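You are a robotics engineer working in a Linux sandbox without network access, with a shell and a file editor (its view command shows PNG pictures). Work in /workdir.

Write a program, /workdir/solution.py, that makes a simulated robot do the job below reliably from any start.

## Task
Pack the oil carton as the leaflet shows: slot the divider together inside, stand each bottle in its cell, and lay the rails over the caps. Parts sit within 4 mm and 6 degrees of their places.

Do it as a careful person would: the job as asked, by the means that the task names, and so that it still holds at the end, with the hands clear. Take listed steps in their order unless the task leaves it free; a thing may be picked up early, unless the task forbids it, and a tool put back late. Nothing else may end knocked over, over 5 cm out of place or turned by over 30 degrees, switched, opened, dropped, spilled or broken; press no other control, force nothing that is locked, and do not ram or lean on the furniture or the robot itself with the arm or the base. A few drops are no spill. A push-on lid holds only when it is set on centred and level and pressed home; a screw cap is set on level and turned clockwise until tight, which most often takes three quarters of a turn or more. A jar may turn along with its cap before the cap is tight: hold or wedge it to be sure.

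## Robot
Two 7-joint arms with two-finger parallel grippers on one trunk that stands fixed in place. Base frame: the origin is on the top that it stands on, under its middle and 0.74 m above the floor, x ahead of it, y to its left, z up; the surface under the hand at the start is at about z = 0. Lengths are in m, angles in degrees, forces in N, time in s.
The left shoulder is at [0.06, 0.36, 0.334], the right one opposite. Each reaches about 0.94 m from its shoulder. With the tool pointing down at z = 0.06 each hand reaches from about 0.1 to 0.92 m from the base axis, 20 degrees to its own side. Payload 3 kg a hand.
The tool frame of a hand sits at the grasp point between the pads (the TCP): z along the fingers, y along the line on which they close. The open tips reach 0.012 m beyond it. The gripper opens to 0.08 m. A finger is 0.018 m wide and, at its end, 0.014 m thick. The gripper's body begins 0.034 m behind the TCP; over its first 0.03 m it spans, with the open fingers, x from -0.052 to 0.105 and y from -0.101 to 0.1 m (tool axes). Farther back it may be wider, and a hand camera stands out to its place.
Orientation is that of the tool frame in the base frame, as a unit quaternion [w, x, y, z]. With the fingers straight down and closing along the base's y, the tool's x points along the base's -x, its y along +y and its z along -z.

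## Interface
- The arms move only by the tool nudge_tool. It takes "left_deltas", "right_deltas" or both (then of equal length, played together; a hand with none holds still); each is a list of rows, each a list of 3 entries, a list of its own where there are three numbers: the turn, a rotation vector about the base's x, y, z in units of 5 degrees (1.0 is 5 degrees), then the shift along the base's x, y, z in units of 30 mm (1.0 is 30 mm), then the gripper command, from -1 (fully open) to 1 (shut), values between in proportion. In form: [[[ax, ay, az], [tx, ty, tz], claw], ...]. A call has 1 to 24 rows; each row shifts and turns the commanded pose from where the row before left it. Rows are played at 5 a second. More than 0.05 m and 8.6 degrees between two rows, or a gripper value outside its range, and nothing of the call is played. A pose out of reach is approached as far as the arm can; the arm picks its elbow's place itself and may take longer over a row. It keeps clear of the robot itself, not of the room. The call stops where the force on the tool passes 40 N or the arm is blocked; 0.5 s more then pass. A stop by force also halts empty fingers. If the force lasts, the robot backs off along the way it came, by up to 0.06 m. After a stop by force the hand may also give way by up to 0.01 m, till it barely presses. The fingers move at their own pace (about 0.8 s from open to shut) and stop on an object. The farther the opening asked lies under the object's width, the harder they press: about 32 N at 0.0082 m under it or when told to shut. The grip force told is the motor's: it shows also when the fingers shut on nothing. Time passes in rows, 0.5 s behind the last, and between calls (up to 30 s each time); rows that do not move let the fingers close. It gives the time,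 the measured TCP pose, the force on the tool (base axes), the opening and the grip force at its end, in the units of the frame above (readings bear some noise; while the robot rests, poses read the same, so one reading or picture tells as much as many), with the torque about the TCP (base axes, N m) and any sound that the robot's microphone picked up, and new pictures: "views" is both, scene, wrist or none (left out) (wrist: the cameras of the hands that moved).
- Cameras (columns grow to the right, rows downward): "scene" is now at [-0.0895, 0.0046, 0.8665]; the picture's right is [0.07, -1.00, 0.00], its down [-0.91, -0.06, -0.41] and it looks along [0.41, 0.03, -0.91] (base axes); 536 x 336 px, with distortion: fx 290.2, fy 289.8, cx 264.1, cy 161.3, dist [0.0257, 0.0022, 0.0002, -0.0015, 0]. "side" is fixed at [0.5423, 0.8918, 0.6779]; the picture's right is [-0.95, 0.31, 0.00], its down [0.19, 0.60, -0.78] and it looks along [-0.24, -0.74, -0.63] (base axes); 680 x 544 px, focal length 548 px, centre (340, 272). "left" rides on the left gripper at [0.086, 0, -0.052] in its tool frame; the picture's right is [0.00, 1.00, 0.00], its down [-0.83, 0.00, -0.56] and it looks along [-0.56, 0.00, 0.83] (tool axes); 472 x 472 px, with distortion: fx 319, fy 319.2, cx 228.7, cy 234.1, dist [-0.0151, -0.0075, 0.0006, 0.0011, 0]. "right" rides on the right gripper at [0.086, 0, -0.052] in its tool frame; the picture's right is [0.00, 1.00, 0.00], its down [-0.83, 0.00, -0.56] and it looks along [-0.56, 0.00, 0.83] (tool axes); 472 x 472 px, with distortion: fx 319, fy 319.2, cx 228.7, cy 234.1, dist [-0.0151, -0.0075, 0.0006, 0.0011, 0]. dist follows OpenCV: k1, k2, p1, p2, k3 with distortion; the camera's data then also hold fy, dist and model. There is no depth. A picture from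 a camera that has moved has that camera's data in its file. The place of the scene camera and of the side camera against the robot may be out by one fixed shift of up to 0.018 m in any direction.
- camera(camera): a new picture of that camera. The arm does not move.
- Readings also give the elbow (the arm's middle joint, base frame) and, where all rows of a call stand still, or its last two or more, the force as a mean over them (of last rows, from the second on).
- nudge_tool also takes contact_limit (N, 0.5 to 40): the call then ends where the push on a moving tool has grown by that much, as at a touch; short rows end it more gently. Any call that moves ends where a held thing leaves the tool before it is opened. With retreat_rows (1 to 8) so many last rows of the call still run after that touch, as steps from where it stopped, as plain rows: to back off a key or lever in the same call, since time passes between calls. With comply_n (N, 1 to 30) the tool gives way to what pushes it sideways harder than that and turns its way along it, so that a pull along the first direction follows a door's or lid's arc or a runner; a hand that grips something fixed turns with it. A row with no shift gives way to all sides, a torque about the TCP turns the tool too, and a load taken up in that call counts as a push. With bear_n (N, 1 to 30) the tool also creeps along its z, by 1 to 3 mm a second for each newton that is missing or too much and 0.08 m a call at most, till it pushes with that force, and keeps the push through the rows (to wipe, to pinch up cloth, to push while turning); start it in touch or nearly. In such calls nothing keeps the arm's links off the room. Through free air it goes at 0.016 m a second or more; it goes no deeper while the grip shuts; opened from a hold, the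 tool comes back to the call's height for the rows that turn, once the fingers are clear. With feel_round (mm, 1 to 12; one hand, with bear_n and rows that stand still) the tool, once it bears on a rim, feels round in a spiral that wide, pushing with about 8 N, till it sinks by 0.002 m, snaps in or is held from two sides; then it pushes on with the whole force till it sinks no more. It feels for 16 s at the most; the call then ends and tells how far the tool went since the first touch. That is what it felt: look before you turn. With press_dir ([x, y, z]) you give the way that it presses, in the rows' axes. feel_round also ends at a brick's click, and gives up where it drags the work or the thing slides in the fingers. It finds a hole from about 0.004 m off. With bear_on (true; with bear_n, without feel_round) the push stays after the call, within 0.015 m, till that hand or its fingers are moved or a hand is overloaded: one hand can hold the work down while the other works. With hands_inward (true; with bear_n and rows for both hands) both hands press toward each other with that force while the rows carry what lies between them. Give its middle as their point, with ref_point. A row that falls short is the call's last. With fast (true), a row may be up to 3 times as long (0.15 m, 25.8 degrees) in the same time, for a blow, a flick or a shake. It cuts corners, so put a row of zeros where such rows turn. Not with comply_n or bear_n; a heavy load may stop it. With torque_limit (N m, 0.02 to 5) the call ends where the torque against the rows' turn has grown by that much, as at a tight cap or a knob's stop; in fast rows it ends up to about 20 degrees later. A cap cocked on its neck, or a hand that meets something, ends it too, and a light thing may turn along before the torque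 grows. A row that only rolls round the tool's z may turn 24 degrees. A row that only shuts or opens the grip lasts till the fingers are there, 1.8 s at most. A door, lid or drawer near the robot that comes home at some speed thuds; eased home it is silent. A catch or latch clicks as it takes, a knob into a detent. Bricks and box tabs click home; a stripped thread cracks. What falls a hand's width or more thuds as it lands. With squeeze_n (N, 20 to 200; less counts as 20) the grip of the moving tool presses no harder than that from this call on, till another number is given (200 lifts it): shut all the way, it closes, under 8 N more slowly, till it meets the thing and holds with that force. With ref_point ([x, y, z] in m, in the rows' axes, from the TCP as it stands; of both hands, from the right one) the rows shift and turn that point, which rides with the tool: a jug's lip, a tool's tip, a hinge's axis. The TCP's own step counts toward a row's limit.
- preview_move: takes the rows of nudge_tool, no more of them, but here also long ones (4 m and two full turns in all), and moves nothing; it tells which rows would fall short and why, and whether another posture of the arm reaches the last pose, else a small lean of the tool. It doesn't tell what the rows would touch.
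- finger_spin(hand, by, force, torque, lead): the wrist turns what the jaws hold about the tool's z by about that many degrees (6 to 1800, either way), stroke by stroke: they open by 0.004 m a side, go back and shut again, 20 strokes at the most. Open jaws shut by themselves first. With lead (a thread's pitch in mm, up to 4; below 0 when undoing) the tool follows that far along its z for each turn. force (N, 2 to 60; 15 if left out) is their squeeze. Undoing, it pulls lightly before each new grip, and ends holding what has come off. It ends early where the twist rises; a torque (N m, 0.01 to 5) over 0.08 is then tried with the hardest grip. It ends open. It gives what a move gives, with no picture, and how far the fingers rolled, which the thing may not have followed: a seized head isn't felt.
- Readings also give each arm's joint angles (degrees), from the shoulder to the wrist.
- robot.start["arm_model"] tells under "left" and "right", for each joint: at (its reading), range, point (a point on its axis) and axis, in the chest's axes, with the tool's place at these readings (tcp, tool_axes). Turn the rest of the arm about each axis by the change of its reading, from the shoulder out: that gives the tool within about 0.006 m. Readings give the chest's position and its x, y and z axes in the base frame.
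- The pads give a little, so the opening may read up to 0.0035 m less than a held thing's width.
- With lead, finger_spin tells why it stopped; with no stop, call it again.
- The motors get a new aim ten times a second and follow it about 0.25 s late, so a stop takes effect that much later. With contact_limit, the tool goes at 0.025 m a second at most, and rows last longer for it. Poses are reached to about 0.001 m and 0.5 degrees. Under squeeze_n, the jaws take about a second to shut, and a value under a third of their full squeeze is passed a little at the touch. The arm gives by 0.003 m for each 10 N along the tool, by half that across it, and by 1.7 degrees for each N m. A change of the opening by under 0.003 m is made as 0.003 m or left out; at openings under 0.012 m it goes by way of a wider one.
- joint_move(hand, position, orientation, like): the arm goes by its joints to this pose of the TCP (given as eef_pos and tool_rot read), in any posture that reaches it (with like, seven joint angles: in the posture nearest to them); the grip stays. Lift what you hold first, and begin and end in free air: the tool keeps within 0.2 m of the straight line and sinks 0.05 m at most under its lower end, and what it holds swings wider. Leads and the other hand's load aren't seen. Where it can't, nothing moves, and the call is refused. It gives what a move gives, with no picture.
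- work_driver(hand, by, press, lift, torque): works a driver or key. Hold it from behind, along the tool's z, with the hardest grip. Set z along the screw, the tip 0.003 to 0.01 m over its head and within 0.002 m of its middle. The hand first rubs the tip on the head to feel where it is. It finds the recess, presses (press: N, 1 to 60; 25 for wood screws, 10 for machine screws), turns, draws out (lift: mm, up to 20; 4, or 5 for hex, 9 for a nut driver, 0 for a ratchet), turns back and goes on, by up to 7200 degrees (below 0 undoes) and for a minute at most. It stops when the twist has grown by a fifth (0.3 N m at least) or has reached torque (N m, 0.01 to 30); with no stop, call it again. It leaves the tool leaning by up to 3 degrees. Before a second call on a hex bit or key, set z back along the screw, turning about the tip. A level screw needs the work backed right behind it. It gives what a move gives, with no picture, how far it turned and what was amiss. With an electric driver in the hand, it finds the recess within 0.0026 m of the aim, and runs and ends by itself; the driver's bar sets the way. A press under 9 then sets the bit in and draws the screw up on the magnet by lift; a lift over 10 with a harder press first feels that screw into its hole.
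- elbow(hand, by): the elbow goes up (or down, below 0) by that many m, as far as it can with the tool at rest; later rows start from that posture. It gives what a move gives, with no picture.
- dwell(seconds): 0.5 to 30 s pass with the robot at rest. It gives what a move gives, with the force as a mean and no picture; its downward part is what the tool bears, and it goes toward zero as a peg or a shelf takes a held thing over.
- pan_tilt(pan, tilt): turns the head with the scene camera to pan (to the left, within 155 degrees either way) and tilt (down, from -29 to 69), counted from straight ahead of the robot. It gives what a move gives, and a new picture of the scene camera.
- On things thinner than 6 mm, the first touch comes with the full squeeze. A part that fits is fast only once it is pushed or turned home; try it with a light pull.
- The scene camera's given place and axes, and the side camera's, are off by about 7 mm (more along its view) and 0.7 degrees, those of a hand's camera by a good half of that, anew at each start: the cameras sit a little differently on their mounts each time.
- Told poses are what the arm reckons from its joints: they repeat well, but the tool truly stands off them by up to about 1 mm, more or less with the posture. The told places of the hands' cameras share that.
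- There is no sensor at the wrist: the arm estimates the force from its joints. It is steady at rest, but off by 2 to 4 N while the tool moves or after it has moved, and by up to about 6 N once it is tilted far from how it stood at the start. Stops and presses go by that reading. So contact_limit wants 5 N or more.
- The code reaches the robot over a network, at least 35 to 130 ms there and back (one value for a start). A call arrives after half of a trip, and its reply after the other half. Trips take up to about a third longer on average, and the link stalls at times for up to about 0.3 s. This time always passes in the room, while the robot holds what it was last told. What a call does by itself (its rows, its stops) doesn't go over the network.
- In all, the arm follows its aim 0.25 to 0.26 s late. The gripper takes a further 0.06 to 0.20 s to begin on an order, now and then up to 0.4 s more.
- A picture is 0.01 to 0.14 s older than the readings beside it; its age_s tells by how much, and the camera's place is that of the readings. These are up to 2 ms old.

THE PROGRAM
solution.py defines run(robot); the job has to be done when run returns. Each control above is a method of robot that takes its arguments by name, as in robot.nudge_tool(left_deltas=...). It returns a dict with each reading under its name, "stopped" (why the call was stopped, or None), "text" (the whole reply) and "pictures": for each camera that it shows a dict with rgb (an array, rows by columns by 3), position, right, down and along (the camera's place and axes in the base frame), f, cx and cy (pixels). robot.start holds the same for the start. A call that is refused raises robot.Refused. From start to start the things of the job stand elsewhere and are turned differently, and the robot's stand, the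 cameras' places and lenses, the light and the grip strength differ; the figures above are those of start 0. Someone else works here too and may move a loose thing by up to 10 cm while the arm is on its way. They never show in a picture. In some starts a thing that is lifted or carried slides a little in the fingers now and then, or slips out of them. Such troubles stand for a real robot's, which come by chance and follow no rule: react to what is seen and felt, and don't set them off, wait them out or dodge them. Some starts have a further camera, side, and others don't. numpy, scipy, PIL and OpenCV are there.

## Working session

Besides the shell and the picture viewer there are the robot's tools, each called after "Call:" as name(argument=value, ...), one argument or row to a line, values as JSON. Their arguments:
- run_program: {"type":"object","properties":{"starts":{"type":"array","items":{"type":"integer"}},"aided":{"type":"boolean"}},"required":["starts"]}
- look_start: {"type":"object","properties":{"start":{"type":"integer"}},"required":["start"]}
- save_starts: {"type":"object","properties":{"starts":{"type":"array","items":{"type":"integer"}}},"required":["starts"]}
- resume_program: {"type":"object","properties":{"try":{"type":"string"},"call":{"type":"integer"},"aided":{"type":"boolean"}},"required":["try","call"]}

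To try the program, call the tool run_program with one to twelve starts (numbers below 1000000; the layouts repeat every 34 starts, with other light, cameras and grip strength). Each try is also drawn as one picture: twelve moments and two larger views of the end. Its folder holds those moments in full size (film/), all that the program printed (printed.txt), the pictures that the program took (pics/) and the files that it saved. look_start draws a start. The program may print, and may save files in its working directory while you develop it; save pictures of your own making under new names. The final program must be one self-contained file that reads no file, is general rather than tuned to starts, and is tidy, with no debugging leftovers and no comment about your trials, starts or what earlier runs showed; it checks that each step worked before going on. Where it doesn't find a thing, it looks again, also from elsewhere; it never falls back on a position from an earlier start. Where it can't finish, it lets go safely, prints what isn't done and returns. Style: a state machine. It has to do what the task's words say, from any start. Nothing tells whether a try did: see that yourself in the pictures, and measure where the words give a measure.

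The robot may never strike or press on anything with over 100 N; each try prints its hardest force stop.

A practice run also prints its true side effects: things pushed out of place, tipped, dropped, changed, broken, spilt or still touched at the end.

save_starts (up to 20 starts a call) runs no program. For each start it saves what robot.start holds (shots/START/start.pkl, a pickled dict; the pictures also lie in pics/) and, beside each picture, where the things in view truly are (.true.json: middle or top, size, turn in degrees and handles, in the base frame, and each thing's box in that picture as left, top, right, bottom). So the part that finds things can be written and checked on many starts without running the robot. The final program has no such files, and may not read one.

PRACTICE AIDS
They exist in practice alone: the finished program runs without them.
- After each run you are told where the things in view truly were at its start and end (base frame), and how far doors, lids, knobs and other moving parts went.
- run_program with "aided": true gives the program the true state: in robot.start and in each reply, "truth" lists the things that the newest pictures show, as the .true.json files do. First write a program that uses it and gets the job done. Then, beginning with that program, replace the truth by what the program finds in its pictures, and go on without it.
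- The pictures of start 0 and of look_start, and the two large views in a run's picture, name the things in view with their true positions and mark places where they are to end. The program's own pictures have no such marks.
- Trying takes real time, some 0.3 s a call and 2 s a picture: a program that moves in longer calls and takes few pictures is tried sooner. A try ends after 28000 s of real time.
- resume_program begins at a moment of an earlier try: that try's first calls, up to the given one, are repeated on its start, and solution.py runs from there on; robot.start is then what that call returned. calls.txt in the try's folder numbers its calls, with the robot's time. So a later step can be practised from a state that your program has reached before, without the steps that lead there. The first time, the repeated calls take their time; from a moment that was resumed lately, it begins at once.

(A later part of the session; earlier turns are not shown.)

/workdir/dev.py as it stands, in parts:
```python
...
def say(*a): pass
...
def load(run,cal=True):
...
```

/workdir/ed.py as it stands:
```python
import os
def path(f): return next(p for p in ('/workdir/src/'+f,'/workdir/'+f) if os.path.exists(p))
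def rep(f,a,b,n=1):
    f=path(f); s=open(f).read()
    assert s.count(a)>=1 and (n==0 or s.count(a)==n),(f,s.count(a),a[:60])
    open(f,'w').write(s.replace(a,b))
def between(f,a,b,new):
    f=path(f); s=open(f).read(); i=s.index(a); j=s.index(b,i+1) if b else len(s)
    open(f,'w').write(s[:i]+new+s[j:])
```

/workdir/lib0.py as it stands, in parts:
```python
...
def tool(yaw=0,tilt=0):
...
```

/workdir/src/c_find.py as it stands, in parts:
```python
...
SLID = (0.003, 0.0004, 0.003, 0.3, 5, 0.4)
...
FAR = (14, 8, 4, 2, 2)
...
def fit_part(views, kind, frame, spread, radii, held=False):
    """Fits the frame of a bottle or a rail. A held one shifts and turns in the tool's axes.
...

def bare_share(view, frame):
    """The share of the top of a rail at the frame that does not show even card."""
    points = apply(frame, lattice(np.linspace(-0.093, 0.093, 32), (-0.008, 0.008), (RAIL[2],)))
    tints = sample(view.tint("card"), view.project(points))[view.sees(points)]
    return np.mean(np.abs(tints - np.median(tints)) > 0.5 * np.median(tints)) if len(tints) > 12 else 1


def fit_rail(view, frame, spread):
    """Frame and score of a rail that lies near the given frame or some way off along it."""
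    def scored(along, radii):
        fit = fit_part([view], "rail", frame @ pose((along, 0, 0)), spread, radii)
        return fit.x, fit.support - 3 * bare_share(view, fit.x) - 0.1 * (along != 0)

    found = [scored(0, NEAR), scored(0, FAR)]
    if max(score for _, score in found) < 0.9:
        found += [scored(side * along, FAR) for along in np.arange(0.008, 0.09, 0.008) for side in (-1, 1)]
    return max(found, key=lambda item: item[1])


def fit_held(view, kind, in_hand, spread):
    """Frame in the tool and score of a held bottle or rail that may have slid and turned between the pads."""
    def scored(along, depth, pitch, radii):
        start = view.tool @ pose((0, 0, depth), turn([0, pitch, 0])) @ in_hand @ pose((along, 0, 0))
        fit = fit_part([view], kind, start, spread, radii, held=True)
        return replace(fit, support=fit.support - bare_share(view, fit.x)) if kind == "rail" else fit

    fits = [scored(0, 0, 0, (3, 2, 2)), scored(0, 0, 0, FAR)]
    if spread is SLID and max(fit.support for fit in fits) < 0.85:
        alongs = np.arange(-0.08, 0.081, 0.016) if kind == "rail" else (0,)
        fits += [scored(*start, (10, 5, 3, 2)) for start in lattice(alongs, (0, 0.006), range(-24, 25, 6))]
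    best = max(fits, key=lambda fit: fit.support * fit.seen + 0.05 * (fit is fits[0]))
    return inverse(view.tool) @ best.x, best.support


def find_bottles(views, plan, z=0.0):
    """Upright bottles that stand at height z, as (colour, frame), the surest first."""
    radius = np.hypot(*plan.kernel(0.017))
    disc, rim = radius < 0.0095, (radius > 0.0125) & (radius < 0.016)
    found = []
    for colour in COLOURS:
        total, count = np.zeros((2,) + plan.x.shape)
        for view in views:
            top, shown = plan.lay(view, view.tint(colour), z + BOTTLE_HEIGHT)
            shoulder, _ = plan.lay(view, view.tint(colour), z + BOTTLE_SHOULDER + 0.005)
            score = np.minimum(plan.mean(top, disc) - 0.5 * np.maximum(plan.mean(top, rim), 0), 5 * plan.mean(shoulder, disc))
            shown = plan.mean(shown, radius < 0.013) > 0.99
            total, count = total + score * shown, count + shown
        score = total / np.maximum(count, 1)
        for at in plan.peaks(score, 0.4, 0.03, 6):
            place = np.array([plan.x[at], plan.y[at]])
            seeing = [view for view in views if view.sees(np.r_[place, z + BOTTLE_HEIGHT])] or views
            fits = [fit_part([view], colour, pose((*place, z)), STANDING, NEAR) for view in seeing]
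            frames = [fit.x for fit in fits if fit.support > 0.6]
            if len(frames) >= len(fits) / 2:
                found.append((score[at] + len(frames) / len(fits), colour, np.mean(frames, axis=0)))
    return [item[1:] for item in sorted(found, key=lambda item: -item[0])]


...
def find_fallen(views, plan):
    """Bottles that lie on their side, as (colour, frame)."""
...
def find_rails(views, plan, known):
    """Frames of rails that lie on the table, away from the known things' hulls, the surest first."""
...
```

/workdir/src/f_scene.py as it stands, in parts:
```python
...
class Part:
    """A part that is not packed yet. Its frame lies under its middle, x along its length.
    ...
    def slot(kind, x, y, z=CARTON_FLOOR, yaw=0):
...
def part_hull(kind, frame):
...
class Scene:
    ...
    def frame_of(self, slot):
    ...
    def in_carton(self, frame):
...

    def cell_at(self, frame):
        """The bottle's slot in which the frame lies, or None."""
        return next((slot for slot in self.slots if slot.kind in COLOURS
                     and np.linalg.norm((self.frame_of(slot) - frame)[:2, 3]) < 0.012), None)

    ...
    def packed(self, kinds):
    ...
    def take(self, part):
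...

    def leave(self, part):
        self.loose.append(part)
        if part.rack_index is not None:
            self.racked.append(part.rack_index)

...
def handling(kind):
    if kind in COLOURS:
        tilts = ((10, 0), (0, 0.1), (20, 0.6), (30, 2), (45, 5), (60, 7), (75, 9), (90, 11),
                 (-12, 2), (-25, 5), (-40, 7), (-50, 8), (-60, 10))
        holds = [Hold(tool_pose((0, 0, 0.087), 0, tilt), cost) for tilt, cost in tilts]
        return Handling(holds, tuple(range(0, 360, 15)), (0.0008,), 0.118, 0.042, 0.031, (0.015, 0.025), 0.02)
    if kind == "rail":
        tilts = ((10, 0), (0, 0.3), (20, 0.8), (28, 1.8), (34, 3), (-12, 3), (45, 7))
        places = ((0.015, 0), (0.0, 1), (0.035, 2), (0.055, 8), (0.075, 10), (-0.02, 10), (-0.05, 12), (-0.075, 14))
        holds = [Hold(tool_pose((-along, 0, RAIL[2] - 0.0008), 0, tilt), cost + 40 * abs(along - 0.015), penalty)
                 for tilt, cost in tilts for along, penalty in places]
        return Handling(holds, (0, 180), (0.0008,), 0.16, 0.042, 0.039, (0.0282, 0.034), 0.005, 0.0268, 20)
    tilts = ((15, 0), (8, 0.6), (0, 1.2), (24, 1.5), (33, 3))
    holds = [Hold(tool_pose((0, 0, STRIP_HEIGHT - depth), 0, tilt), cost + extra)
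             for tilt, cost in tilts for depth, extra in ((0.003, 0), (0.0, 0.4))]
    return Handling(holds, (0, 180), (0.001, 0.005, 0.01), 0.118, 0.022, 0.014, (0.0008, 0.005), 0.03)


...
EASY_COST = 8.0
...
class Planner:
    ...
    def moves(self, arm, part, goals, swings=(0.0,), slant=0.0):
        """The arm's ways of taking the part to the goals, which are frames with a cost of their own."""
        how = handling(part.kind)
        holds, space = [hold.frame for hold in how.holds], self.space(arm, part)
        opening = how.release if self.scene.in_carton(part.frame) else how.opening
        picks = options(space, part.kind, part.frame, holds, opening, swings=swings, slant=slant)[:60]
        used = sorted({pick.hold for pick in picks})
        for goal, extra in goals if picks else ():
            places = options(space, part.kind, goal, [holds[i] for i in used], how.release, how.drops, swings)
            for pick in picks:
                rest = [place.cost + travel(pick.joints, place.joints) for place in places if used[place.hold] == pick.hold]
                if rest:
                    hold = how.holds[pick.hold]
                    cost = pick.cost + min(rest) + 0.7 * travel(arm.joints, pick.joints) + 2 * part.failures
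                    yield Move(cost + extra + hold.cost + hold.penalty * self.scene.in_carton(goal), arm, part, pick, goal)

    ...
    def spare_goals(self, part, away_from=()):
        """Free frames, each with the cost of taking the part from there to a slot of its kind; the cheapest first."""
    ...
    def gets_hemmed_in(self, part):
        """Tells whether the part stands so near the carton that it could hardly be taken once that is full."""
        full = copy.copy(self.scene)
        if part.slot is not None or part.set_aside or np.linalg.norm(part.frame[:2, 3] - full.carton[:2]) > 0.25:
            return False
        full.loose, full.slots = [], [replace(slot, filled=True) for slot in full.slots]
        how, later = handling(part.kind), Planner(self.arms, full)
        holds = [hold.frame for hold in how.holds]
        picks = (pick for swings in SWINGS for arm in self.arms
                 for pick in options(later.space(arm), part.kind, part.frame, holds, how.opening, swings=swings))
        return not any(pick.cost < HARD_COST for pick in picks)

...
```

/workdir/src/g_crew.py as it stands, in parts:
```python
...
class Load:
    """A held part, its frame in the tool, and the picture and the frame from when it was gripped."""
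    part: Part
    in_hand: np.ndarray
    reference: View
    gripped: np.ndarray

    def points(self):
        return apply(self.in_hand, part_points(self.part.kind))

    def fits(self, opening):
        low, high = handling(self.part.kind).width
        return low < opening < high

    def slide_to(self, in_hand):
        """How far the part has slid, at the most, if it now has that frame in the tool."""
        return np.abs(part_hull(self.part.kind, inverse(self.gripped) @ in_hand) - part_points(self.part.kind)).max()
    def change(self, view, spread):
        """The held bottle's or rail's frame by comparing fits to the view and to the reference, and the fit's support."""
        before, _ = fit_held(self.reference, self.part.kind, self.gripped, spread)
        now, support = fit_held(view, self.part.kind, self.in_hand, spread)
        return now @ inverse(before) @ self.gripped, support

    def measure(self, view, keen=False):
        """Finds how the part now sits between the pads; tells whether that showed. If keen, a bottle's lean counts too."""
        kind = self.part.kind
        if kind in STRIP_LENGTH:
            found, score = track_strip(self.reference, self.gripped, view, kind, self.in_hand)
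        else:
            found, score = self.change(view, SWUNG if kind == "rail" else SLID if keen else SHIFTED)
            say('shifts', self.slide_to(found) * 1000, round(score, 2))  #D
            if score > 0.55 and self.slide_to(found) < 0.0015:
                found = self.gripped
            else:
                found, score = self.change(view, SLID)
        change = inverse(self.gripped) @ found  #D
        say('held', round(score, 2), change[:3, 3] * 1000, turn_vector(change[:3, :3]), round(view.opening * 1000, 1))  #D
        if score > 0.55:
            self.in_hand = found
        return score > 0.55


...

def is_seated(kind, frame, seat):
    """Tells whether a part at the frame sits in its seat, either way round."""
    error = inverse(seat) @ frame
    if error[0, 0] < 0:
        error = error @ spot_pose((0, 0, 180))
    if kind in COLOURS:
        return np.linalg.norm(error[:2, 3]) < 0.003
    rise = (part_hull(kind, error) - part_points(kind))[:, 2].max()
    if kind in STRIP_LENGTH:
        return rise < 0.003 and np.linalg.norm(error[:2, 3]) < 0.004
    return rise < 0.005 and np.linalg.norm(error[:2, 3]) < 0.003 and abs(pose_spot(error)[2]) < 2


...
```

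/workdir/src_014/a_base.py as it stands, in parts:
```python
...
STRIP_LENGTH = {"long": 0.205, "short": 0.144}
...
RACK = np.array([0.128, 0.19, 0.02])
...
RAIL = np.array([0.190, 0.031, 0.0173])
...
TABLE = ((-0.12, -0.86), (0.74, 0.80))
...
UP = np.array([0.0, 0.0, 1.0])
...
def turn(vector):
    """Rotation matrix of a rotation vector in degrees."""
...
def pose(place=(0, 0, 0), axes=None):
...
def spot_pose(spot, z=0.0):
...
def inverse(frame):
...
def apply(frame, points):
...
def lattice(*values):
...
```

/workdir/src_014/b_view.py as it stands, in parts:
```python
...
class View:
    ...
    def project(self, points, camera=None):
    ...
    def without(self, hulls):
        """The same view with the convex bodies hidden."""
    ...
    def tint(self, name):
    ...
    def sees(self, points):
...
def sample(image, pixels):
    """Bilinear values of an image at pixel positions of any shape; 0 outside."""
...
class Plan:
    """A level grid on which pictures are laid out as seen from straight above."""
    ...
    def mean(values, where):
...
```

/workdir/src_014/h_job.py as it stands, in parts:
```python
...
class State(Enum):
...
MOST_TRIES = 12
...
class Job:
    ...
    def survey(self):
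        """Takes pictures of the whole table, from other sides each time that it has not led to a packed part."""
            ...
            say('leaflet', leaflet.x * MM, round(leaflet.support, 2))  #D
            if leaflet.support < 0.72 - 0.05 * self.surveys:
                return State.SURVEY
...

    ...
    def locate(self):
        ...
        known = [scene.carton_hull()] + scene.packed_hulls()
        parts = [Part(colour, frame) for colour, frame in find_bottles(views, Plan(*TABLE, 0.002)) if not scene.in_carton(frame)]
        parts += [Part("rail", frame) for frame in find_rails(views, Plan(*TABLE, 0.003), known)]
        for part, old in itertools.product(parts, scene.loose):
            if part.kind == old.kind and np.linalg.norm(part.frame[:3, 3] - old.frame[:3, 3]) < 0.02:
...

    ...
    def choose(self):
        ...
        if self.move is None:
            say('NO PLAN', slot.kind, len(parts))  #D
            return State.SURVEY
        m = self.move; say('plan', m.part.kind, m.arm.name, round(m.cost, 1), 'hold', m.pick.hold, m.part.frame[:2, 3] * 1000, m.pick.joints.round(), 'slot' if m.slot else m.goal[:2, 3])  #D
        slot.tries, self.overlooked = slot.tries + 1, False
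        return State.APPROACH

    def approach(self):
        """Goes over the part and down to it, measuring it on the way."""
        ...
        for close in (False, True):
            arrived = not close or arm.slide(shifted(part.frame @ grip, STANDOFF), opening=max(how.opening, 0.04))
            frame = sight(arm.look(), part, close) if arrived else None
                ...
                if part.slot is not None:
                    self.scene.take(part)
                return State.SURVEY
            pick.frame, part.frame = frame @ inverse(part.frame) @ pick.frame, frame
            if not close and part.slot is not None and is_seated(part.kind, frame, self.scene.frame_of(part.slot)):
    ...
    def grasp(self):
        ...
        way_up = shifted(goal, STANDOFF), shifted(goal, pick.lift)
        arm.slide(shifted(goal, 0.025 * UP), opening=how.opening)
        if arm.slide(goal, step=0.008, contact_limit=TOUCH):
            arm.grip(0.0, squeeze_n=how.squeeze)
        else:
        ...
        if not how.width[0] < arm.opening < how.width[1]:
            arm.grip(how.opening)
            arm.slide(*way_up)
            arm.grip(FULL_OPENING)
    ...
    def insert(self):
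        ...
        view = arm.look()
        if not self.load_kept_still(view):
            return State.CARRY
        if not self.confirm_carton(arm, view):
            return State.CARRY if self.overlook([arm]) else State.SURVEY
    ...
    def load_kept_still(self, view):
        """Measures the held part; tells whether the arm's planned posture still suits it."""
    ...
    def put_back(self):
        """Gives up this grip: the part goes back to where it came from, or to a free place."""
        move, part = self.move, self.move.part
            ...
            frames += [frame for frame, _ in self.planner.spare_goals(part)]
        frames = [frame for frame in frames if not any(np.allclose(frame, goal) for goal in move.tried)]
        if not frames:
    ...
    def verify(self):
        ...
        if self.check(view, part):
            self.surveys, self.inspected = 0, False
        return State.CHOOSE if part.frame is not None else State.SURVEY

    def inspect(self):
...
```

View /workdir/v/a.png

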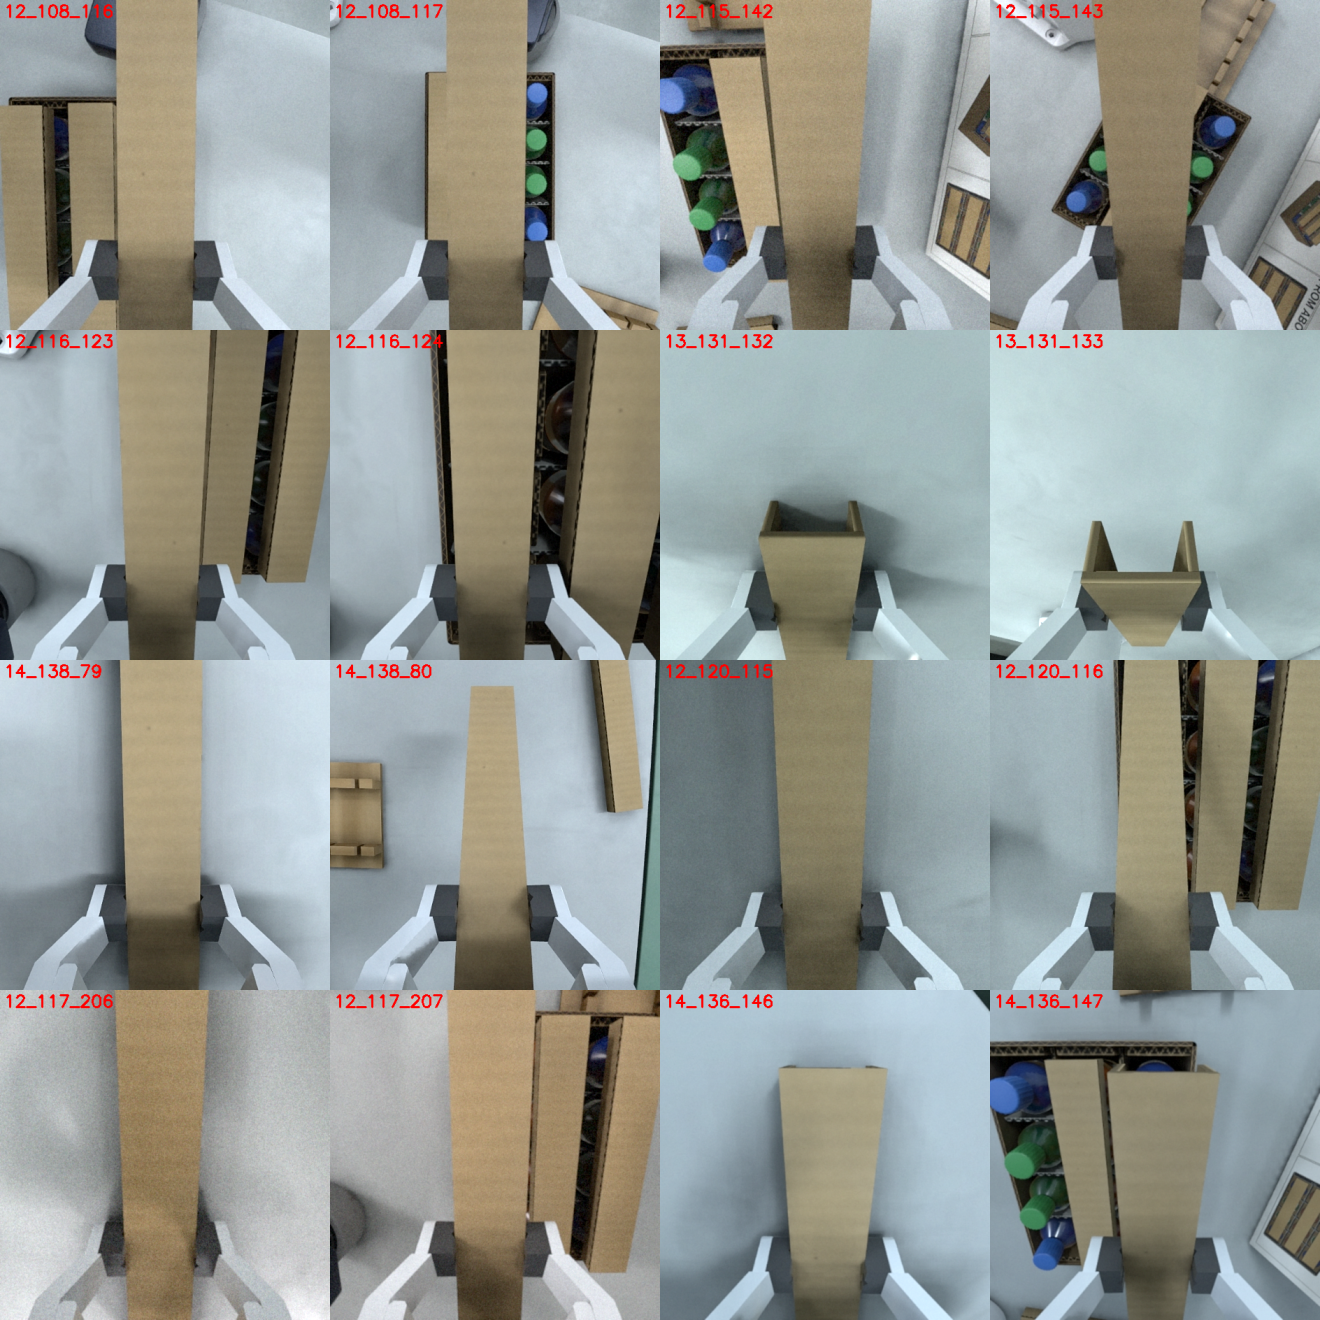

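```bash
cd /workdir && cat > solution.py <<'E'
import numpy as np
def run(robot):
    h='right'
    def claw(o): return 1-2*o/0.08
    def go(dz,o,n=2,**k):
        r=robot.nudge_tool(**{h+'_deltas':[[[0,0,0],[0,0,dz/n/0.03],claw(o)]]*n},**k); return '%.1f/%.1f%s'%(r[h+'_opening']*1000, r[h+'_grasp_force'], r.get('heard') or '')
    for o,s in ((0.0275,24),(0.0265,24),(0.025,20),(0.024,20),(0.030,200),(0.0294,200),(0.0288,200),(0.0282,200),(0.0275,28),(0.0275,20)):
        print(o,s,go(0,o,squeeze_n=s),go(0.02,o,4),go(0,o,8),go(-0.02,o,4),go(0,0.04))
E
```

```text
(no output)
```

Call:
resume_program(
  try="014_start166",
  call=486,
)

```text
start 166: the program ran to its end; ended at 745 s after 50 calls; force stops 0; side effects: none; picture: runs/017_start166/film.png
truly, at the start (base frame, m): oil carton middle [0.314, -0.18, 0.038], turned -90.0 degrees; short strip middle [0.382, -0.023, 0.039], turned -179.0 degrees; short strip middle [0.382, 0.012, 0.039], turned -179.0 degrees; short strip middle [0.381, 0.047, 0.039], turned -179.0 degrees; long strip middle [0.381, 0.082, 0.039], turned -179.0 degrees; long strip middle [0.38, 0.117, 0.039], turned -179.0 degrees; blue oil bottle middle [0.24, -0.005, 0.048], turned -135.0 degrees; green oil bottle middle [0.189, -0.458, 0.048], turned 25.0 degrees; green oil bottle middle [0.174, -0.165, 0.048], turned -58.0 degrees; blue oil bottle middle [0.285, -0.368, 0.048], turned 51.0 degrees; orange oil bottle middle [0.082, -0.47, 0.048], turned 61.0 degrees; orange oil bottle middle [0.191, -0.347, 0.048], turned 165.0 degrees; orange oil bottle middle [0.399, -0.428, 0.048], turned 73.0 degrees; orange oil bottle middle [0.58, -0.483, 0.048], turned -157.0 degrees; blue oil bottle middle [0.434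, -0.182, 0.048], turned -77.0 degrees; green oil bottle middle [0.363, -0.495, 0.048], turned -6.0 degrees
truly, at the end (base frame, m): oil carton middle [0.313, -0.179, 0.038], turned -90.0 degrees; short strip middle [0.313, -0.179, 0.037], turned -180.0 degrees; short strip middle [0.313, -0.13, 0.037], turned -180.0 degrees; short strip middle [0.314, -0.228, 0.037], turned -179.0 degrees; long strip middle [0.289, -0.179, 0.037], turned 90.0 degrees; long strip middle [0.338, -0.179, 0.037], turned 90.0 degrees; blue oil bottle middle [0.265, -0.252, 0.054], turned 165.0 degrees; green oil bottle middle [0.263, -0.155, 0.054], turned 55.0 degrees; green oil bottle middle [0.362, -0.153, 0.054], turned -58.0 degrees; blue oil bottle middle [0.362, -0.105, 0.054], turned 21.0 degrees; orange oil bottle middle [0.313, -0.154, 0.054], turned 166.0 degrees; orange oil bottle middle [0.313, -0.105, 0.054], turned -124.0 degrees; orange oil bottle middle [0.313, -0.252, 0.054], turned 118.0 degrees; orange oil bottle middle [0.314, -0.203, 0.054], turned -36.0 degrees; blue oil bottle middle [0.362, -0.252, 0.054], turned -47.0 degrees; green oil bottle middle [0.264, -0.203, 0.054], turned 39.0 degrees
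0.0275 24 30.4/10.2 30.4/10.5 30.4/10.5 30.4/10.6 40.3/0.1
0.0265 24 30.0/14.2 30.0/14.2 30.0/14.4 30.0/14.2 40.3/0.0
0.025 20 28.9/14.0 28.9/14.3 28.9/14.8 28.9/14.7 39.5/0.0
0.024 20 28.1/18.2 28.1/18.4 28.1/17.9 28.1/18.7 40.3/0.1
0.03 200 30.4/0.1 30.4/0.1 30.4/0.0 30.4/0.2 40.3/0.1
0.0294 200 29.3/0.2 29.3/0.0 29.3/0.0 29.3/0.3 40.3/0.0
0.0288 200 29.3/1.9 29.3/1.7 29.3/1.4 29.3/1.7 40.3/0.0
0.0282 200 29.3/2.6 29.3/3.3 29.3/2.5 29.3/2.2 40.3/0.0
0.0275 28 28.9/4.6 28.9/4.2 28.9/3.8 28.9/4.3 39.9/0.2
0.0275 20 28.9/5.5 28.9/6.3 28.9/6.1 28.9/6.1 39.9/0.1
```

```bash
cd /workdir && cat > p.py <<'E'
from ed import *
rep('f_scene.py','(0.0282, 0.034), 0.005, 0.0268, 20)','(0.0278, 0.034), 0.005, 0.0265, 20)')
between('c_find.py','def bare_share','def fit_rail','''def bare_share(view, frame, start=-0.093):
    """The share of the top of a rail at the frame, from start on along it, that does not show even card."""
    points = apply(frame, lattice(np.arange(0.093, start, -0.004), (-0.008, 0.008), (RAIL[2],)).reshape(-1, 3))
    tints = sample(view.tint("card"), view.project(points))[view.sees(points)]
    return np.mean(np.abs(tints - np.median(tints)) > 0.5 * np.median(tints)) if len(tints) > 6 else 1


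''')
between('c_find.py','def fit_held','def find_bottles','''def fit_held(view, kind, in_hand, spread, search=False):
    """Frame in the tool and score of a held bottle or rail. With search, it may have slid and turned far."""
    def fit_from(frame, radii=(10, 5, 3, 2)):
        return fit_part([view], kind, frame, spread, radii, held=True)

    def score(fit):
        pads = apply(inverse(fit.x), view.tool[:3, 3])[0]
        return fit.support - (2 * bare_share(view, fit.x, min(pads + 0.01, 0.07)) if kind == "rail" else 0)

    fits = [fit_from(view.tool @ in_hand, radii) for radii in ((3, 2, 2), FAR)]
    if search and max(map(score, fits)) < 0.85:
        fits += [fit_from(view.tool @ pose((0, 0, depth), turn([0, pitch, 0])) @ in_hand)
                 for depth, pitch in lattice((0, 0.006), range(-30, 31, 6))]
    near = len(fits)
    if search and kind == "rail" and max(map(score, fits)) < 0.85:
        in_line = max(fits, key=lambda fit: fit.support).x
        fits += [fit_from(in_line @ pose((along, 0, 0))) for along in np.arange(-0.09, 0.02, 0.003)]
    merits = [score(fit) * min(1, fit.seen / max(fits[0].seen, 0.1)) - 0.06 * (i > 0) - 0.08 * (i >= near) for i, fit in enumerate(fits)]
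    best = fits[np.argmax(merits)]
    return inverse(view.tool) @ best.x, score(best)


''')
rep('g_crew.py','fit_held(view, self.part.kind, self.in_hand, spread)','fit_held(view, self.part.kind, self.in_hand, spread, search=spread is SLID)')
rep('g_crew.py','''            if score > 0.55 and self.slide_to(found) < 0.0015:
                found = self.gripped
            else:
                found, score = self.change(view, SLID)
''','''            if score < (0.85 if kind == "rail" else 0.45) or self.slide_to(found) > 0.0015:
                found, score = self.change(view, SLID)
            if self.slide_to(found) < 0.0015:
                found = self.gripped
''')
E
python p.py; (OMP_NUM_THREADS=1 python t18.py b '014_*' '013_*' '012_*' > s0.txt 2>&1 &  OMP_NUM_THREADS=1 python t18.py r '014_*' '013_*' '012_*' > s1.txt 2>&1; wait); cat s0.txt | cut -c1-130;  cat s1.txt | cut -c1-130 | awk '{k=$3 $4; if (c[k]++<3) print}'
```

```text
534 [0.15 0.45 0.74]
3.35 1.0 014 166 116 orange 60 held 0.8 [ 1.84 -0.03 -3.26] [-0.02 -1.25 -0.  ] 21.3 0.3

0.68 0.5 012 118 96 orange 10 held 0.5 [0. 0. 0.] [0. 0. 0.] 21.6 0.0
0.2 0.5 013 131 96 orange 10 held 0.5 [0. 0. 0.] [0. 0. 0.] 21.6 0.0
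0.06 0.5 014 162 98 orange 10 held 0.5 [0. 0. 0.] [0. 0. 0.] 21.2 0.0
0.99 0.55 013 128 85 orange 10 held 0.55 [0. 0. 0.] [0. 0. 0.] 21.6 0.0
0.88 0.55 012 119 87 orange 10 held 0.55 [0. 0. 0.] [0. 0. 0.] 21.2 0.0
0.07 0.55 013 129 85 orange 10 held 0.55 [0. 0. 0.] [0. 0. 0.] 21.7 0.0
300 [ 0.79 38.83 73.97]
2.3 -1.28 012 103 120 rail 20 held 0.92 [-85.84   0.35   0.75] [ 0.03 -0.09 -0.02] 29.1 0.8
0.05 -1.0 012 103 125 rail 30 held 0.8 [-89.91   0.1    0.27] [-0.01 -0.36 -0.03] 30.0 0.8
90.04 0.8 012 103 126 rail 30 held 0.8 [-90.07   0.06   0.72] [-0.   -0.41  0.02] 30.0 0.8
0.08 -1.34 012 108 116 rail 30 held 0.94 [-49.82  -0.13  -0.43] [-0.01  0.52 -0.03] 28.8 0.7
49.87 0.76 012 108 117 rail 30 held 0.76 [-49.39  -0.05  -0.58] [-0.    0.79 -0.01] 28.8 0.7
49.37 -1.0 012 108 118 rail 30 held 1.0 [-48.92  -0.09  -0.99] [-0.01  0.96 -0.06] 28.8 0.3
2.23 0.51 012 113 142 rail 10 held 1.0 [-1.27  0.05 -5.62] [ 0.    5.5  -0.03] 29.9 0.1
2.65 0.65 012 113 178 rail 0 held 0.7 [ 3.35 -0.22  0.1 ] [-0.08 -0.34  0.09] 29.8 0.7
3.43 0.84 012 113 179 rail 0 held 0.84 [ 3.19 -0.07 -0.11] [-0.08 -0.62  0.06] 29.8 0.7
13.92 0.6 012 115 166 rail 10 held 0.78 [ 6.07 -0.07  0.17] [ 0.01 -5.1  -0.01] 28.7 0.7
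9.04 0.72 012 115 167 rail 10 held 0.76 [ 6.59 -0.12 -0.57] [ 0.01 -4.55 -0.05] 28.7 0.7
7.33 0.7 012 115 168 rail 10 held 0.81 [ 8.74 -0.11  1.23] [ 0.01 -5.38 -0.06] 28.7 0.7
28.71 1.0 012 117 149 rail 20 held 1.0 [ 4.94  0.28 -5.23] [ -0.04 -14.42  -0.31] 29.3 0.4
36.38 0.89 012 117 150 rail 20 held 0.89 [ 5.21  0.02 -9.09] [  0.   -17.6   -0.03] 29.3 0.1
38.82 1.0 012 117 157 rail 20 held 1.0 [ 5.13  0.12 -8.82] [  0.01 -17.97   0.01] 29.3 0.1
24.38 0.35 012 120 116 rail 20 held 1.0 [ 14.86   0.08 -23.44] [ -0.01 -28.52   0.  ] 29.9 0.3
71.98 -1.05 012 120 117 rail 20 held 0.98 [ 11.38   0.07 -26.21] [ -0.02 -28.87   0.  ] 29.9 0.3
73.8 0.98 012 120 118 rail 20 held 0.98 [ 11.23   0.11 -25.86] [ -0.03 -29.02  -0.01] 29.9 0.1
0.52 0.73 013 127 127 rail 10 held 1.0 [-59.68   0.09  -0.19] [ 0.01 -0.35  0.01] 29.9 0.7
59.87 0.78 013 127 128 rail 10 held 0.98 [-61.05   0.12   0.48] [ 0.01 -0.25 -0.01] 29.9 0.1
3.24 -0.71 013 131 133 rail 0 held 0.97 [ -5.5   -0.11 -15.08] [-0.03 16.55 -0.06] 29.6 0.4
40.47 0.84 013 131 134 rail 0 held 1.0 [ -6.11  -0.05 -14.74] [-0.03 16.58 -0.05] 29.6 0.1
2.35 0.49 014 136 147 rail 10 held 1.0 [-1.18 -0.05 -5.47] [-0.01  5.01 -0.06] 29.1 0.1
13.96 0.95 014 136 148 rail 10 held 0.95 [-1.24 -0.14 -5.75] [-0.02  5.21 -0.13] 29.1 0.1
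14.27 1.0 014 136 149 rail 10 held 1.0 [-1.12 -0.1  -5.27] [-0.01  4.83 -0.09] 29.1 0.1
4.48 -0.5 014 137 110 rail 20 held 0.65 [-13.09   0.21 -10.45] [-0.16 30.45 -0.38] 28.0 0.7
63.14 0.68 014 137 111 rail 20 held 0.66 [-13.53   0.36 -10.21] [-0.28 30.79 -0.56] 27.8 0.7
63.22 0.63 014 137 112 rail 20 held 0.64 [-13.64   0.6   -9.52] [-0.41 31.08 -0.84] 27.8 0.7
1.5 0.0 014 138 80 rail 28 held 1.0 [ 12.84   0.59 -26.93] [  0.04 -30.55  -0.63] 29.3 0.3
77.19 1.0 014 138 81 rail 28 held 1.0 [ 12.14   0.59 -27.48] [  0.11 -30.86  -0.67] 29.3 0.1
0.38 0.78 014 138 146 rail 10 held 0.98 [-1.03  0.03 -3.28] [-0.01  2.47  0.02] 29.8 0.1
0.34 -1.0 014 169 112 rail 34 held 0.63 [-6.47  0.12 -5.87] [0.04 5.88 0.03] 29.9 0.7
13.16 0.51 014 169 113 rail 34 held 0.76 [-86.73   0.15   0.33] [ 0.04  0.07 -0.  ] 29.9 0.7

0.22 -1.08 013 131 121 rail 28 held 1.0 [-0.1  -0.11 -1.04] [-0.07  1.19 -0.2 ] 29.3 0.4
```

```bash
cd /workdir && cat > p.py <<'E'
from ed import *
rep('c_find.py','''def bare_share(view, frame, start=-0.093):
    """The share of the top of a rail at the frame, from start on along it, that does not show even card."""
    points = apply(frame, lattice(np.arange(0.093, start, -0.004), (-0.008, 0.008), (RAIL[2],)).reshape(-1, 3))
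''','''def bare_share(view, frame, end=0.093):
    """The share of the top of a rail at the frame, as far along it as end, that does not show even card."""
    points = apply(frame, lattice(np.linspace(-0.093, end, 32), (-0.008, 0.008), (RAIL[2],)))
''')
rep('c_find.py','len(tints) > 6','len(tints) > 12')
rep('c_find.py','min(pads + 0.01, 0.07)','max(pads - 0.01, -0.08)')
rep('c_find.py','np.arange(-0.09, 0.02, 0.003)','np.arange(-0.015, 0.09, 0.003)')
E
python p.py; OMP_NUM_THREADS=1 python t18.py r '014_*' '013_*' '012_*' > s1.txt 2>&1;  cat s1.txt | cut -c1-130 | awk '{k=$3 $4; if (c[k]++<3) print}'
```

```text
300 [ 0.76 24.49 72.12]
12.83 0.97 012 108 137 rail 30 held 0.97 [ 1.54 -0.09 -4.  ] [ 0.02 -4.53  0.13] 28.2 0.1
11.54 0.76 012 108 138 rail 30 held 0.76 [ 1.57 -0.01 -3.9 ] [ 0.02 -4.63  0.15] 28.2 0.7
18.62 1.0 012 108 145 rail 30 held 1.0 [ 2.64 -0.07 -6.31] [ 0.02 -6.99  0.18] 28.2 0.1
2.23 0.51 012 113 142 rail 10 held 1.0 [-1.27  0.05 -5.62] [ 0.    5.5  -0.03] 29.9 0.1
2.65 0.65 012 113 178 rail 0 held 0.7 [ 3.35 -0.22  0.1 ] [-0.08 -0.34  0.09] 29.8 0.7
3.43 0.84 012 113 179 rail 0 held 0.84 [ 3.19 -0.07 -0.11] [-0.08 -0.62  0.06] 29.8 0.7
13.92 0.6 012 115 166 rail 10 held 0.78 [ 6.07 -0.07  0.17] [ 0.01 -5.1  -0.01] 28.7 0.7
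9.04 0.72 012 115 167 rail 10 held 0.76 [ 6.59 -0.12 -0.57] [ 0.01 -4.55 -0.05] 28.7 0.8
7.33 0.7 012 115 168 rail 10 held 0.81 [ 8.74 -0.11  1.23] [ 0.01 -5.38 -0.06] 28.7 0.7
28.71 1.0 012 117 149 rail 20 held 1.0 [ 4.6   0.22 -5.62] [ -0.03 -13.15  -0.36] 29.3 0.1
35.98 0.77 012 117 150 rail 20 held 0.89 [ 5.25  0.01 -9.22] [  0.03 -17.5   -0.05] 29.3 0.1
38.8 1.0 012 117 157 rail 20 held 1.0 [ 5.17  0.11 -8.89] [  0.03 -17.9   -0.  ] 29.3 0.1
24.38 0.35 012 120 116 rail 20 held 1.0 [ 14.88   0.07 -23.29] [ -0.01 -28.77  -0.  ] 29.9 0.4
72.11 0.95 012 120 117 rail 20 held 0.95 [ 15.18   0.05 -23.43] [ -0.02 -29.42  -0.01] 29.9 0.1
72.28 1.0 012 120 118 rail 20 held 1.0 [ 15.19   0.09 -23.69] [ -0.03 -29.06  -0.02] 29.9 0.1
3.24 -1.21 013 131 133 rail 0 held 1.0 [ -8.97  -0.09 -14.28] [-0.03 16.23 -0.1 ] 29.6 0.3
39.18 0.81 013 131 134 rail 0 held 1.0 [-10.36  -0.05 -13.65] [-0.05 16.26 -0.11] 29.6 0.1
2.35 0.49 014 136 147 rail 10 held 1.0 [-1.18 -0.05 -5.47] [-0.01  5.01 -0.06] 29.1 0.1
13.96 0.95 014 136 148 rail 10 held 0.95 [-1.24 -0.14 -5.75] [-0.02  5.21 -0.13] 29.1 0.1
14.27 1.0 014 136 149 rail 10 held 1.0 [-1.12 -0.1  -5.27] [-0.01  4.83 -0.09] 29.1 0.1
3.11 -0.71 014 137 110 rail 20 held 0.8 [78.58 -0.17 12.46] [ -0.03 -12.31  -0.42] 28.0 0.7
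81.03 0.89 014 137 111 rail 20 held 0.89 [78.14 -0.63 12.95] [ -0.08 -12.2   -0.97] 27.8 0.1
81.28 0.8 014 137 112 rail 20 held 0.84 [78.52 -0.72 10.49] [ -0.13 -10.85  -1.4 ] 27.8 0.4
1.5 -0.29 014 138 80 rail 28 held 1.0 [ 12.84   0.59 -26.93] [  0.04 -30.55  -0.63] 29.3 0.3
77.19 1.0 014 138 81 rail 28 held 1.0 [ 12.14   0.59 -27.48] [  0.11 -30.86  -0.67] 29.3 0.1
0.38 0.78 014 138 146 rail 10 held 0.98 [-1.03  0.03 -3.28] [-0.01  2.47  0.02] 29.8 0.1

3.24 -1.21 013 131 133 rail 0 held 1.0 [ -8.97  -0.09 -14.28] [-0.03 16.23 -0.1 ] 29.6 0.3
```

```bash
cd /workdir && cat > p.py <<'E'
from ed import *
rep('g_crew.py','''    gripped: np.ndarray

    def points''','''    gripped: np.ndarray
    shown: bool = True

    def points''')
rep('g_crew.py','''Finds how the part now sits between the pads; tells whether that showed. If keen''','''Finds how the part now sits between the pads. If keen''')
rep('g_crew.py','''        if score > 0.55:
            self.in_hand = found
        return score > 0.55
''','''        self.shown = score > 0.55
        if self.shown:
            self.in_hand = found

    def hangs_askew(self):
        """Tells whether a rail has swung or slid so far that it had better be laid down and taken anew."""
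        return self.part.kind == "rail" and (not self.shown or self.slide_to(self.in_hand) > 0.025)
''')
rep('g_crew.py','''def is_seated(kind, frame, seat):
    """Tells whether a part at the frame sits in its seat, either way round."""''','''def is_seated(kind, frame, seat, within=0.003):
    """Tells whether a part at the frame sits in its seat, either way round."""''')
rep('g_crew.py','''        return np.linalg.norm(error[:2, 3]) < 0.003
''','''        return np.linalg.norm(error[:2, 3]) < within
''')
rep('g_crew.py','np.linalg.norm(error[:2, 3]) < 0.004','np.linalg.norm(error[:2, 3]) < within + 0.001')
rep('g_crew.py','np.linalg.norm(error[:2, 3]) < 0.003 and','np.linalg.norm(error[:2, 3]) < within and')

rep('h_job.py','0.72 - 0.05 * self.surveys','0.85 - 0.05 * self.surveys')
rep('h_job.py','''        parts = [Part(colour, frame) for colour, frame in find_bottles(views, Plan(*TABLE, 0.002)) if not scene.in_carton(frame)]
        parts += [Part("rail", frame) for frame in find_rails(views, Plan(*TABLE, 0.003), known)]
''','''        bottles = find_fallen(views, Plan(*TABLE, 0.004))
        fallen = [part_hull(*bottle) for bottle in bottles]
        bottles += find_bottles([view.without(fallen) for view in views], Plan(*TABLE, 0.002))
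        parts = [Part(colour, frame) for colour, frame in bottles if not scene.in_carton(frame)]
        parts += [Part("rail", frame) for frame in find_rails(views, Plan(*TABLE, 0.003), known) if not scene.in_rack(frame)]
''')
rep('f_scene.py','''    def cell_at(self''','''    def in_rack(self, frame):
        return self.rack is not None and (np.abs((inverse(spot_pose(self.rack)) @ frame)[:2, 3]) < RACK[:2] / 2).all()

    def cell_at(self''')
rep('h_job.py','''            say('NO PLAN', slot.kind, len(parts))  #D
            return State.SURVEY
''','''            say('NO PLAN', slot.kind, len(parts))  #D
            if parts and parts[0].slot is slot and is_seated(slot.kind, parts[0].frame, scene.frame_of(slot), 0.0055):
                print(f"A part ({slot.kind}) sits a little off its place and can't be taken again.")
                scene.settle(parts[0])
                return State.CHOOSE
            return State.SURVEY
''')
rep('h_job.py','''                self.scene.take(part)
                part.slot.filled = True
''','''                self.scene.settle(part)
''')
rep('f_scene.py','''    def leave(self, part):''','''    def settle(self, part):
        """Counts a part that lies in its slot as packed."""
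        self.take(part)
        part.slot.filled = True

    def leave(self, part):''')
rep('h_job.py','opening=max(how.opening, 0.04))','opening=max(pick.opening, 0.04))')
rep('h_job.py','''        how = handling(part.kind)
        grip = inverse(part.frame) @ pick.frame @ how.holds[pick.hold].frame
''','''        grip = inverse(part.frame) @ pick.frame @ handling(part.kind).holds[pick.hold].frame
''')
rep('h_job.py','0.025 * UP), opening=how.opening)','0.025 * UP), opening=pick.opening)')
rep('h_job.py','arm.grip(0.0, squeeze_n','arm.grip(how.clasp, squeeze_n')
rep('h_job.py','            arm.grip(how.opening)\n','            arm.grip(pick.opening)\n')
rep('h_job.py','''        if not self.load_kept_still(view):
            return State.CARRY
        if not self.confirm''','''        still = self.load_kept_still(view)
        if load.hangs_askew() and move.slot.tries < MOST_TRIES / 2:
            return State.PUT_BACK
        if not still:
            return State.CARRY
        if not self.confirm''')
between('h_job.py','''        """Gives up this grip''','''        frames = [frame for frame in frames if not any''','''        """Gives up this grip: the part goes to a free place, or back to where it came from."""
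        move, part = self.move, self.move.part
        frames = [] if part.kind in STRIP_LENGTH else [frame for frame, _ in self.planner.spare_goals(part)]
        frames += [part.frame] if part.slot is None else []
''')
rep('h_job.py','''            self.surveys, self.inspected = 0, False
''','''            self.surveys, self.inspected = 0, False
            arm.barred.clear()
''')
E
python p.py; cat sim3.py; cat why.py | head -40
```

```text
# offline planning on a layout: bottles/rails/carton/rack from the saved survey runs: python sim3.py [noise_seed] LAYOUT...
from dev import *
import time,os
H=[(t,a) for t in (10,0,20,28,34,-12,45) for a in (15,0,35,55,75,-20,-50,-75)]
def layout(L):
    c='/workdir/lay%d.pkl'%L
    if os.path.exists(c): return pickle.load(open(c,'rb'))
    for f in sorted(glob.glob('/workdir/runs/*/dev.pkl'),reverse=True):
        run,s=map(int,f.split('/')[-2].split('_start')[:2])
        if s%34==L:
            V,D=load2(run,s)
            if 'scene' not in D['keep']: continue
            K=dict(D['keep']['scene'][0]); vs=[V[i] for i in range(6)]
            K['leaflet']=find_leaflet(vs).x; K['wall']=find_wall(vs,K['leaflet'])
            K['loose']=[x for x in K['loose'] if x[0]!='rail']+[('rail',f) for f in find_rails(vs,Plan(*TABLE,0.003),[apply(spot_pose(K['carton']),box_corners(CARTON))])]
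            pickle.dump(K,open(c,'wb')); return K
def simulate(L,K):
    class R: start=st(L)
    arms=[Arm(R,h) for h in HANDS]; sc=Scene(); sc.leaflet=K['leaflet']; sc.carton=K['carton']; sc.rack=K['rack']; sc.wall=K['wall']
    sc.loose=[Part(k,f) for k,f in K['loose'] if k not in STRIP_LENGTH]+[Part(RACK_ORDER[i],rack_frame(sc.rack,i),i) for i in range(5)]
    pl=Planner(arms,sc); out=[]; t0=time.time()
    for a in arms: a.joints=a.parked
    for slot in sc.slots:
        while not slot.filled:
            parts=[p for p in sc.loose if p.kind==slot.kind]
            m=pl.plan(slot,parts) if parts else None
            if m is None: out.append('NONE:%s%s'%(slot.kind,[p.frame[:2,3] for p in parts])); slot.filled=True; break
            if m.cost>9 or not m.slot: out.append('%s%s%.0f%s%s'%(m.part.kind[0],m.arm.name[0].upper(),m.cost,H[m.pick.hold] if m.part.kind=='rail' else '','' if m.slot else '>(%.2f %.2f)'%(*m.goal[:2,3],)))
            m.arm.joints=m.pick.joints; o=arms[m.arm is arms[0]]; o.joints=o.parked
            if m.slot: slot.filled=True; sc.loose.remove(m.part)
            else: m.part.frame=m.goal; m.part.set_aside=True
    print(L,'%.0fs'%(time.time()-t0),' '.join(out),flush=True)
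if __name__=='__main__':
    for L in map(int,sys.argv[1:]):
        K=layout(L)
        if K is None: print(L,'no survey')
        else: simulate(L,K)
# why no pick: python why.py LAYOUT x y
from sim3 import *
def why(a,sp,tool,pts,seed=None,sw=0):
    q,ok=a.chain.solve(tool[None],seed,sw)
    if not ok[0]: return None,'unreach'
    t,cen,rad=a.chain.balls(q); P=np.vstack([apply(t[0],pts),cen[0,5:]]); S_=np.r_[np.zeros(len(pts)),rad[5:]]
    nm=lambda i: 'pt%s'%(pts[i]*1000).round() if i<len(pts) else 'ball%d'%(i-len(pts)+5)
    d=[((b.distance(P)-S_).min(),'blk%s'%b.frame[:3,3],nm((b.distance(P)-S_).argmin())) for b in sp.blocks]
    d+=[((np.linalg.norm(P-c,axis=1)-S_-r).min(),'other%d'%k,nm((np.linalg.norm(P-c,axis=1)-S_).argmin())) for k,(c,r) in enumerate(zip(*sp.other))]
    d.append((sp.room(q,pts)[0]+1e-6,'own',0))
    return q,min(d)
def explain(arms,sc,g,n=5):
  pl=Planner(arms,sc); how=handling(g.kind)
  for a in arms:
    sp=pl.space(a,g); R_=[]
    for sw in (0,-45,45,-80,80):
      for hi,h in enumerate(how.holds):
        for yaw in how.turns:
            f=g.frame@spot_pose((0,0,yaw)); q,lo=why(a,sp,f@h.frame,hand_points(how.opening),None,sw)
            if q is None: continue
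            q2,up=why(a,sp,shifted(f,(how.hover-f[2,3])*UP)@h.frame,hand_points(0.08),q,sw)
            if q2 is None: continue
            R_.append((min(lo[0],up[0]),H[hi] if g.kind=='rail' else hi,yaw,lo,up,sw,a.chain.strain(q)[0]))
    for r in sorted(R_,key=lambda r:-r[0])[:n]: print(a.name,'%.1f'%(r[0]*1000),r[1],r[2],'sw',r[5],'strain %.1f'%r[6],'| %.1f'%(r[3][0]*1000),*r[3][1:],'| %.1f'%(r[4][0]*1000),*r[4][1:])
if __name__=='__main__':
    L=int(sys.argv[1]); K=layout(L); xy=np.array(sys.argv[2:4],float)
    class R: start=st(L)
    arms=[Arm(R,h) for h in HANDS]; sc=Scene(); sc.leaflet=K['leaflet']; sc.carton=K['carton']; sc.rack=K['rack']; sc.wall=K['wall']
    g=min((Part(k,f) for k,f in K['loose']),key=lambda p:np.linalg.norm(p.frame[:2,3]-xy)); sc.loose=[g]
    for sl in sc.slots: sl.filled=True
    explain(arms,sc,g)
```

```bash
cd /workdir && cat > p.py <<'E'
from ed import *
rep('f_scene.py','''        holds = [hold.frame for hold in how.holds]
        picks = (pick''','''        holds = [hold.frame for hold in how.holds if hold.cost < EASY_COST]
        picks = (pick''')
E
python p.py; (OMP_NUM_THREADS=1 timeout 570 python sim3.py $(seq 0 2 33) > s0.txt 2>&1 &  OMP_NUM_THREADS=1 timeout 570 python sim3.py $(seq 1 2 33) > s1.txt 2>&1; wait); cat s0.txt s1.txt | sort -n | cut -c1-220
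```

```text
0 35s gR10 oR12>(0.42 -0.22) rL11(28, 0)
1 53s oR9>(0.35 -0.17) oR13>(0.42 -0.30) rL15(34, 55)>(0.55 0.43)
2 35s gR12>(0.40 -0.35) rL12(28, -50)>(0.40 0.40)
3 83s gR11>(0.28 -0.10) oR10>(0.42 -0.47) oR10>(0.42 -0.47)
4 34s bR12>(0.42 -0.47) oR11
5 32s oR11 rL12(28, 55)>(0.55 0.38)
6 51s gR11>(0.40 -0.32) oR9 rL10(28, 15) rL12(0, 55)>(0.40 -0.27)
7 39s gR11>(0.42 -0.22) oR10
8 26s gR10
9 24s bR11 oR10 rL9(34, 15)
10 25s oR10 rR10(34, 15)
11 97s lL14 sL10 bL12 gL12>(0.38 0.18) gL11 gL14 oL9 rR10(28, 0) rL10(28, 15) rL20(45, 15)
12 36s bL11 rL14(0, 75)>(0.40 -0.30)
13 42s bL12 rL10(28, 15) rL11(0, 75)>(0.45 -0.17)
14 57s bL12>(0.42 0.63) bL9 gR9 oR13>(0.42 -0.20) rL10(34, 15)
15 70s oL9>(0.40 -0.02) oR13>(0.32 -0.15) rL15(-12, 35)
16 30s bR14>(0.52 -0.35) rL9(28, 15)
17 31s oR8>(0.42 -0.20)
18 33s rR12(28, -50)>(0.42 -0.32)
19 30s oR11 oR10
20 48s bL10 gL10 oR13>(0.40 -0.32) rL10(10, 55)>(0.40 -0.17)
21 28s bR14>(0.42 -0.47)
22 20s rL10(20, 35)
23 40s gR9 gR18>(0.42 -0.30) oR10>(0.38 -0.25)
24 25s oR12 rR12(34, 0)
26 42s oR11>(0.35 -0.20)
28 36s gR11>(0.42 -0.57) gR11 oR10 rL21(45, -75)>(0.45 0.33)
```

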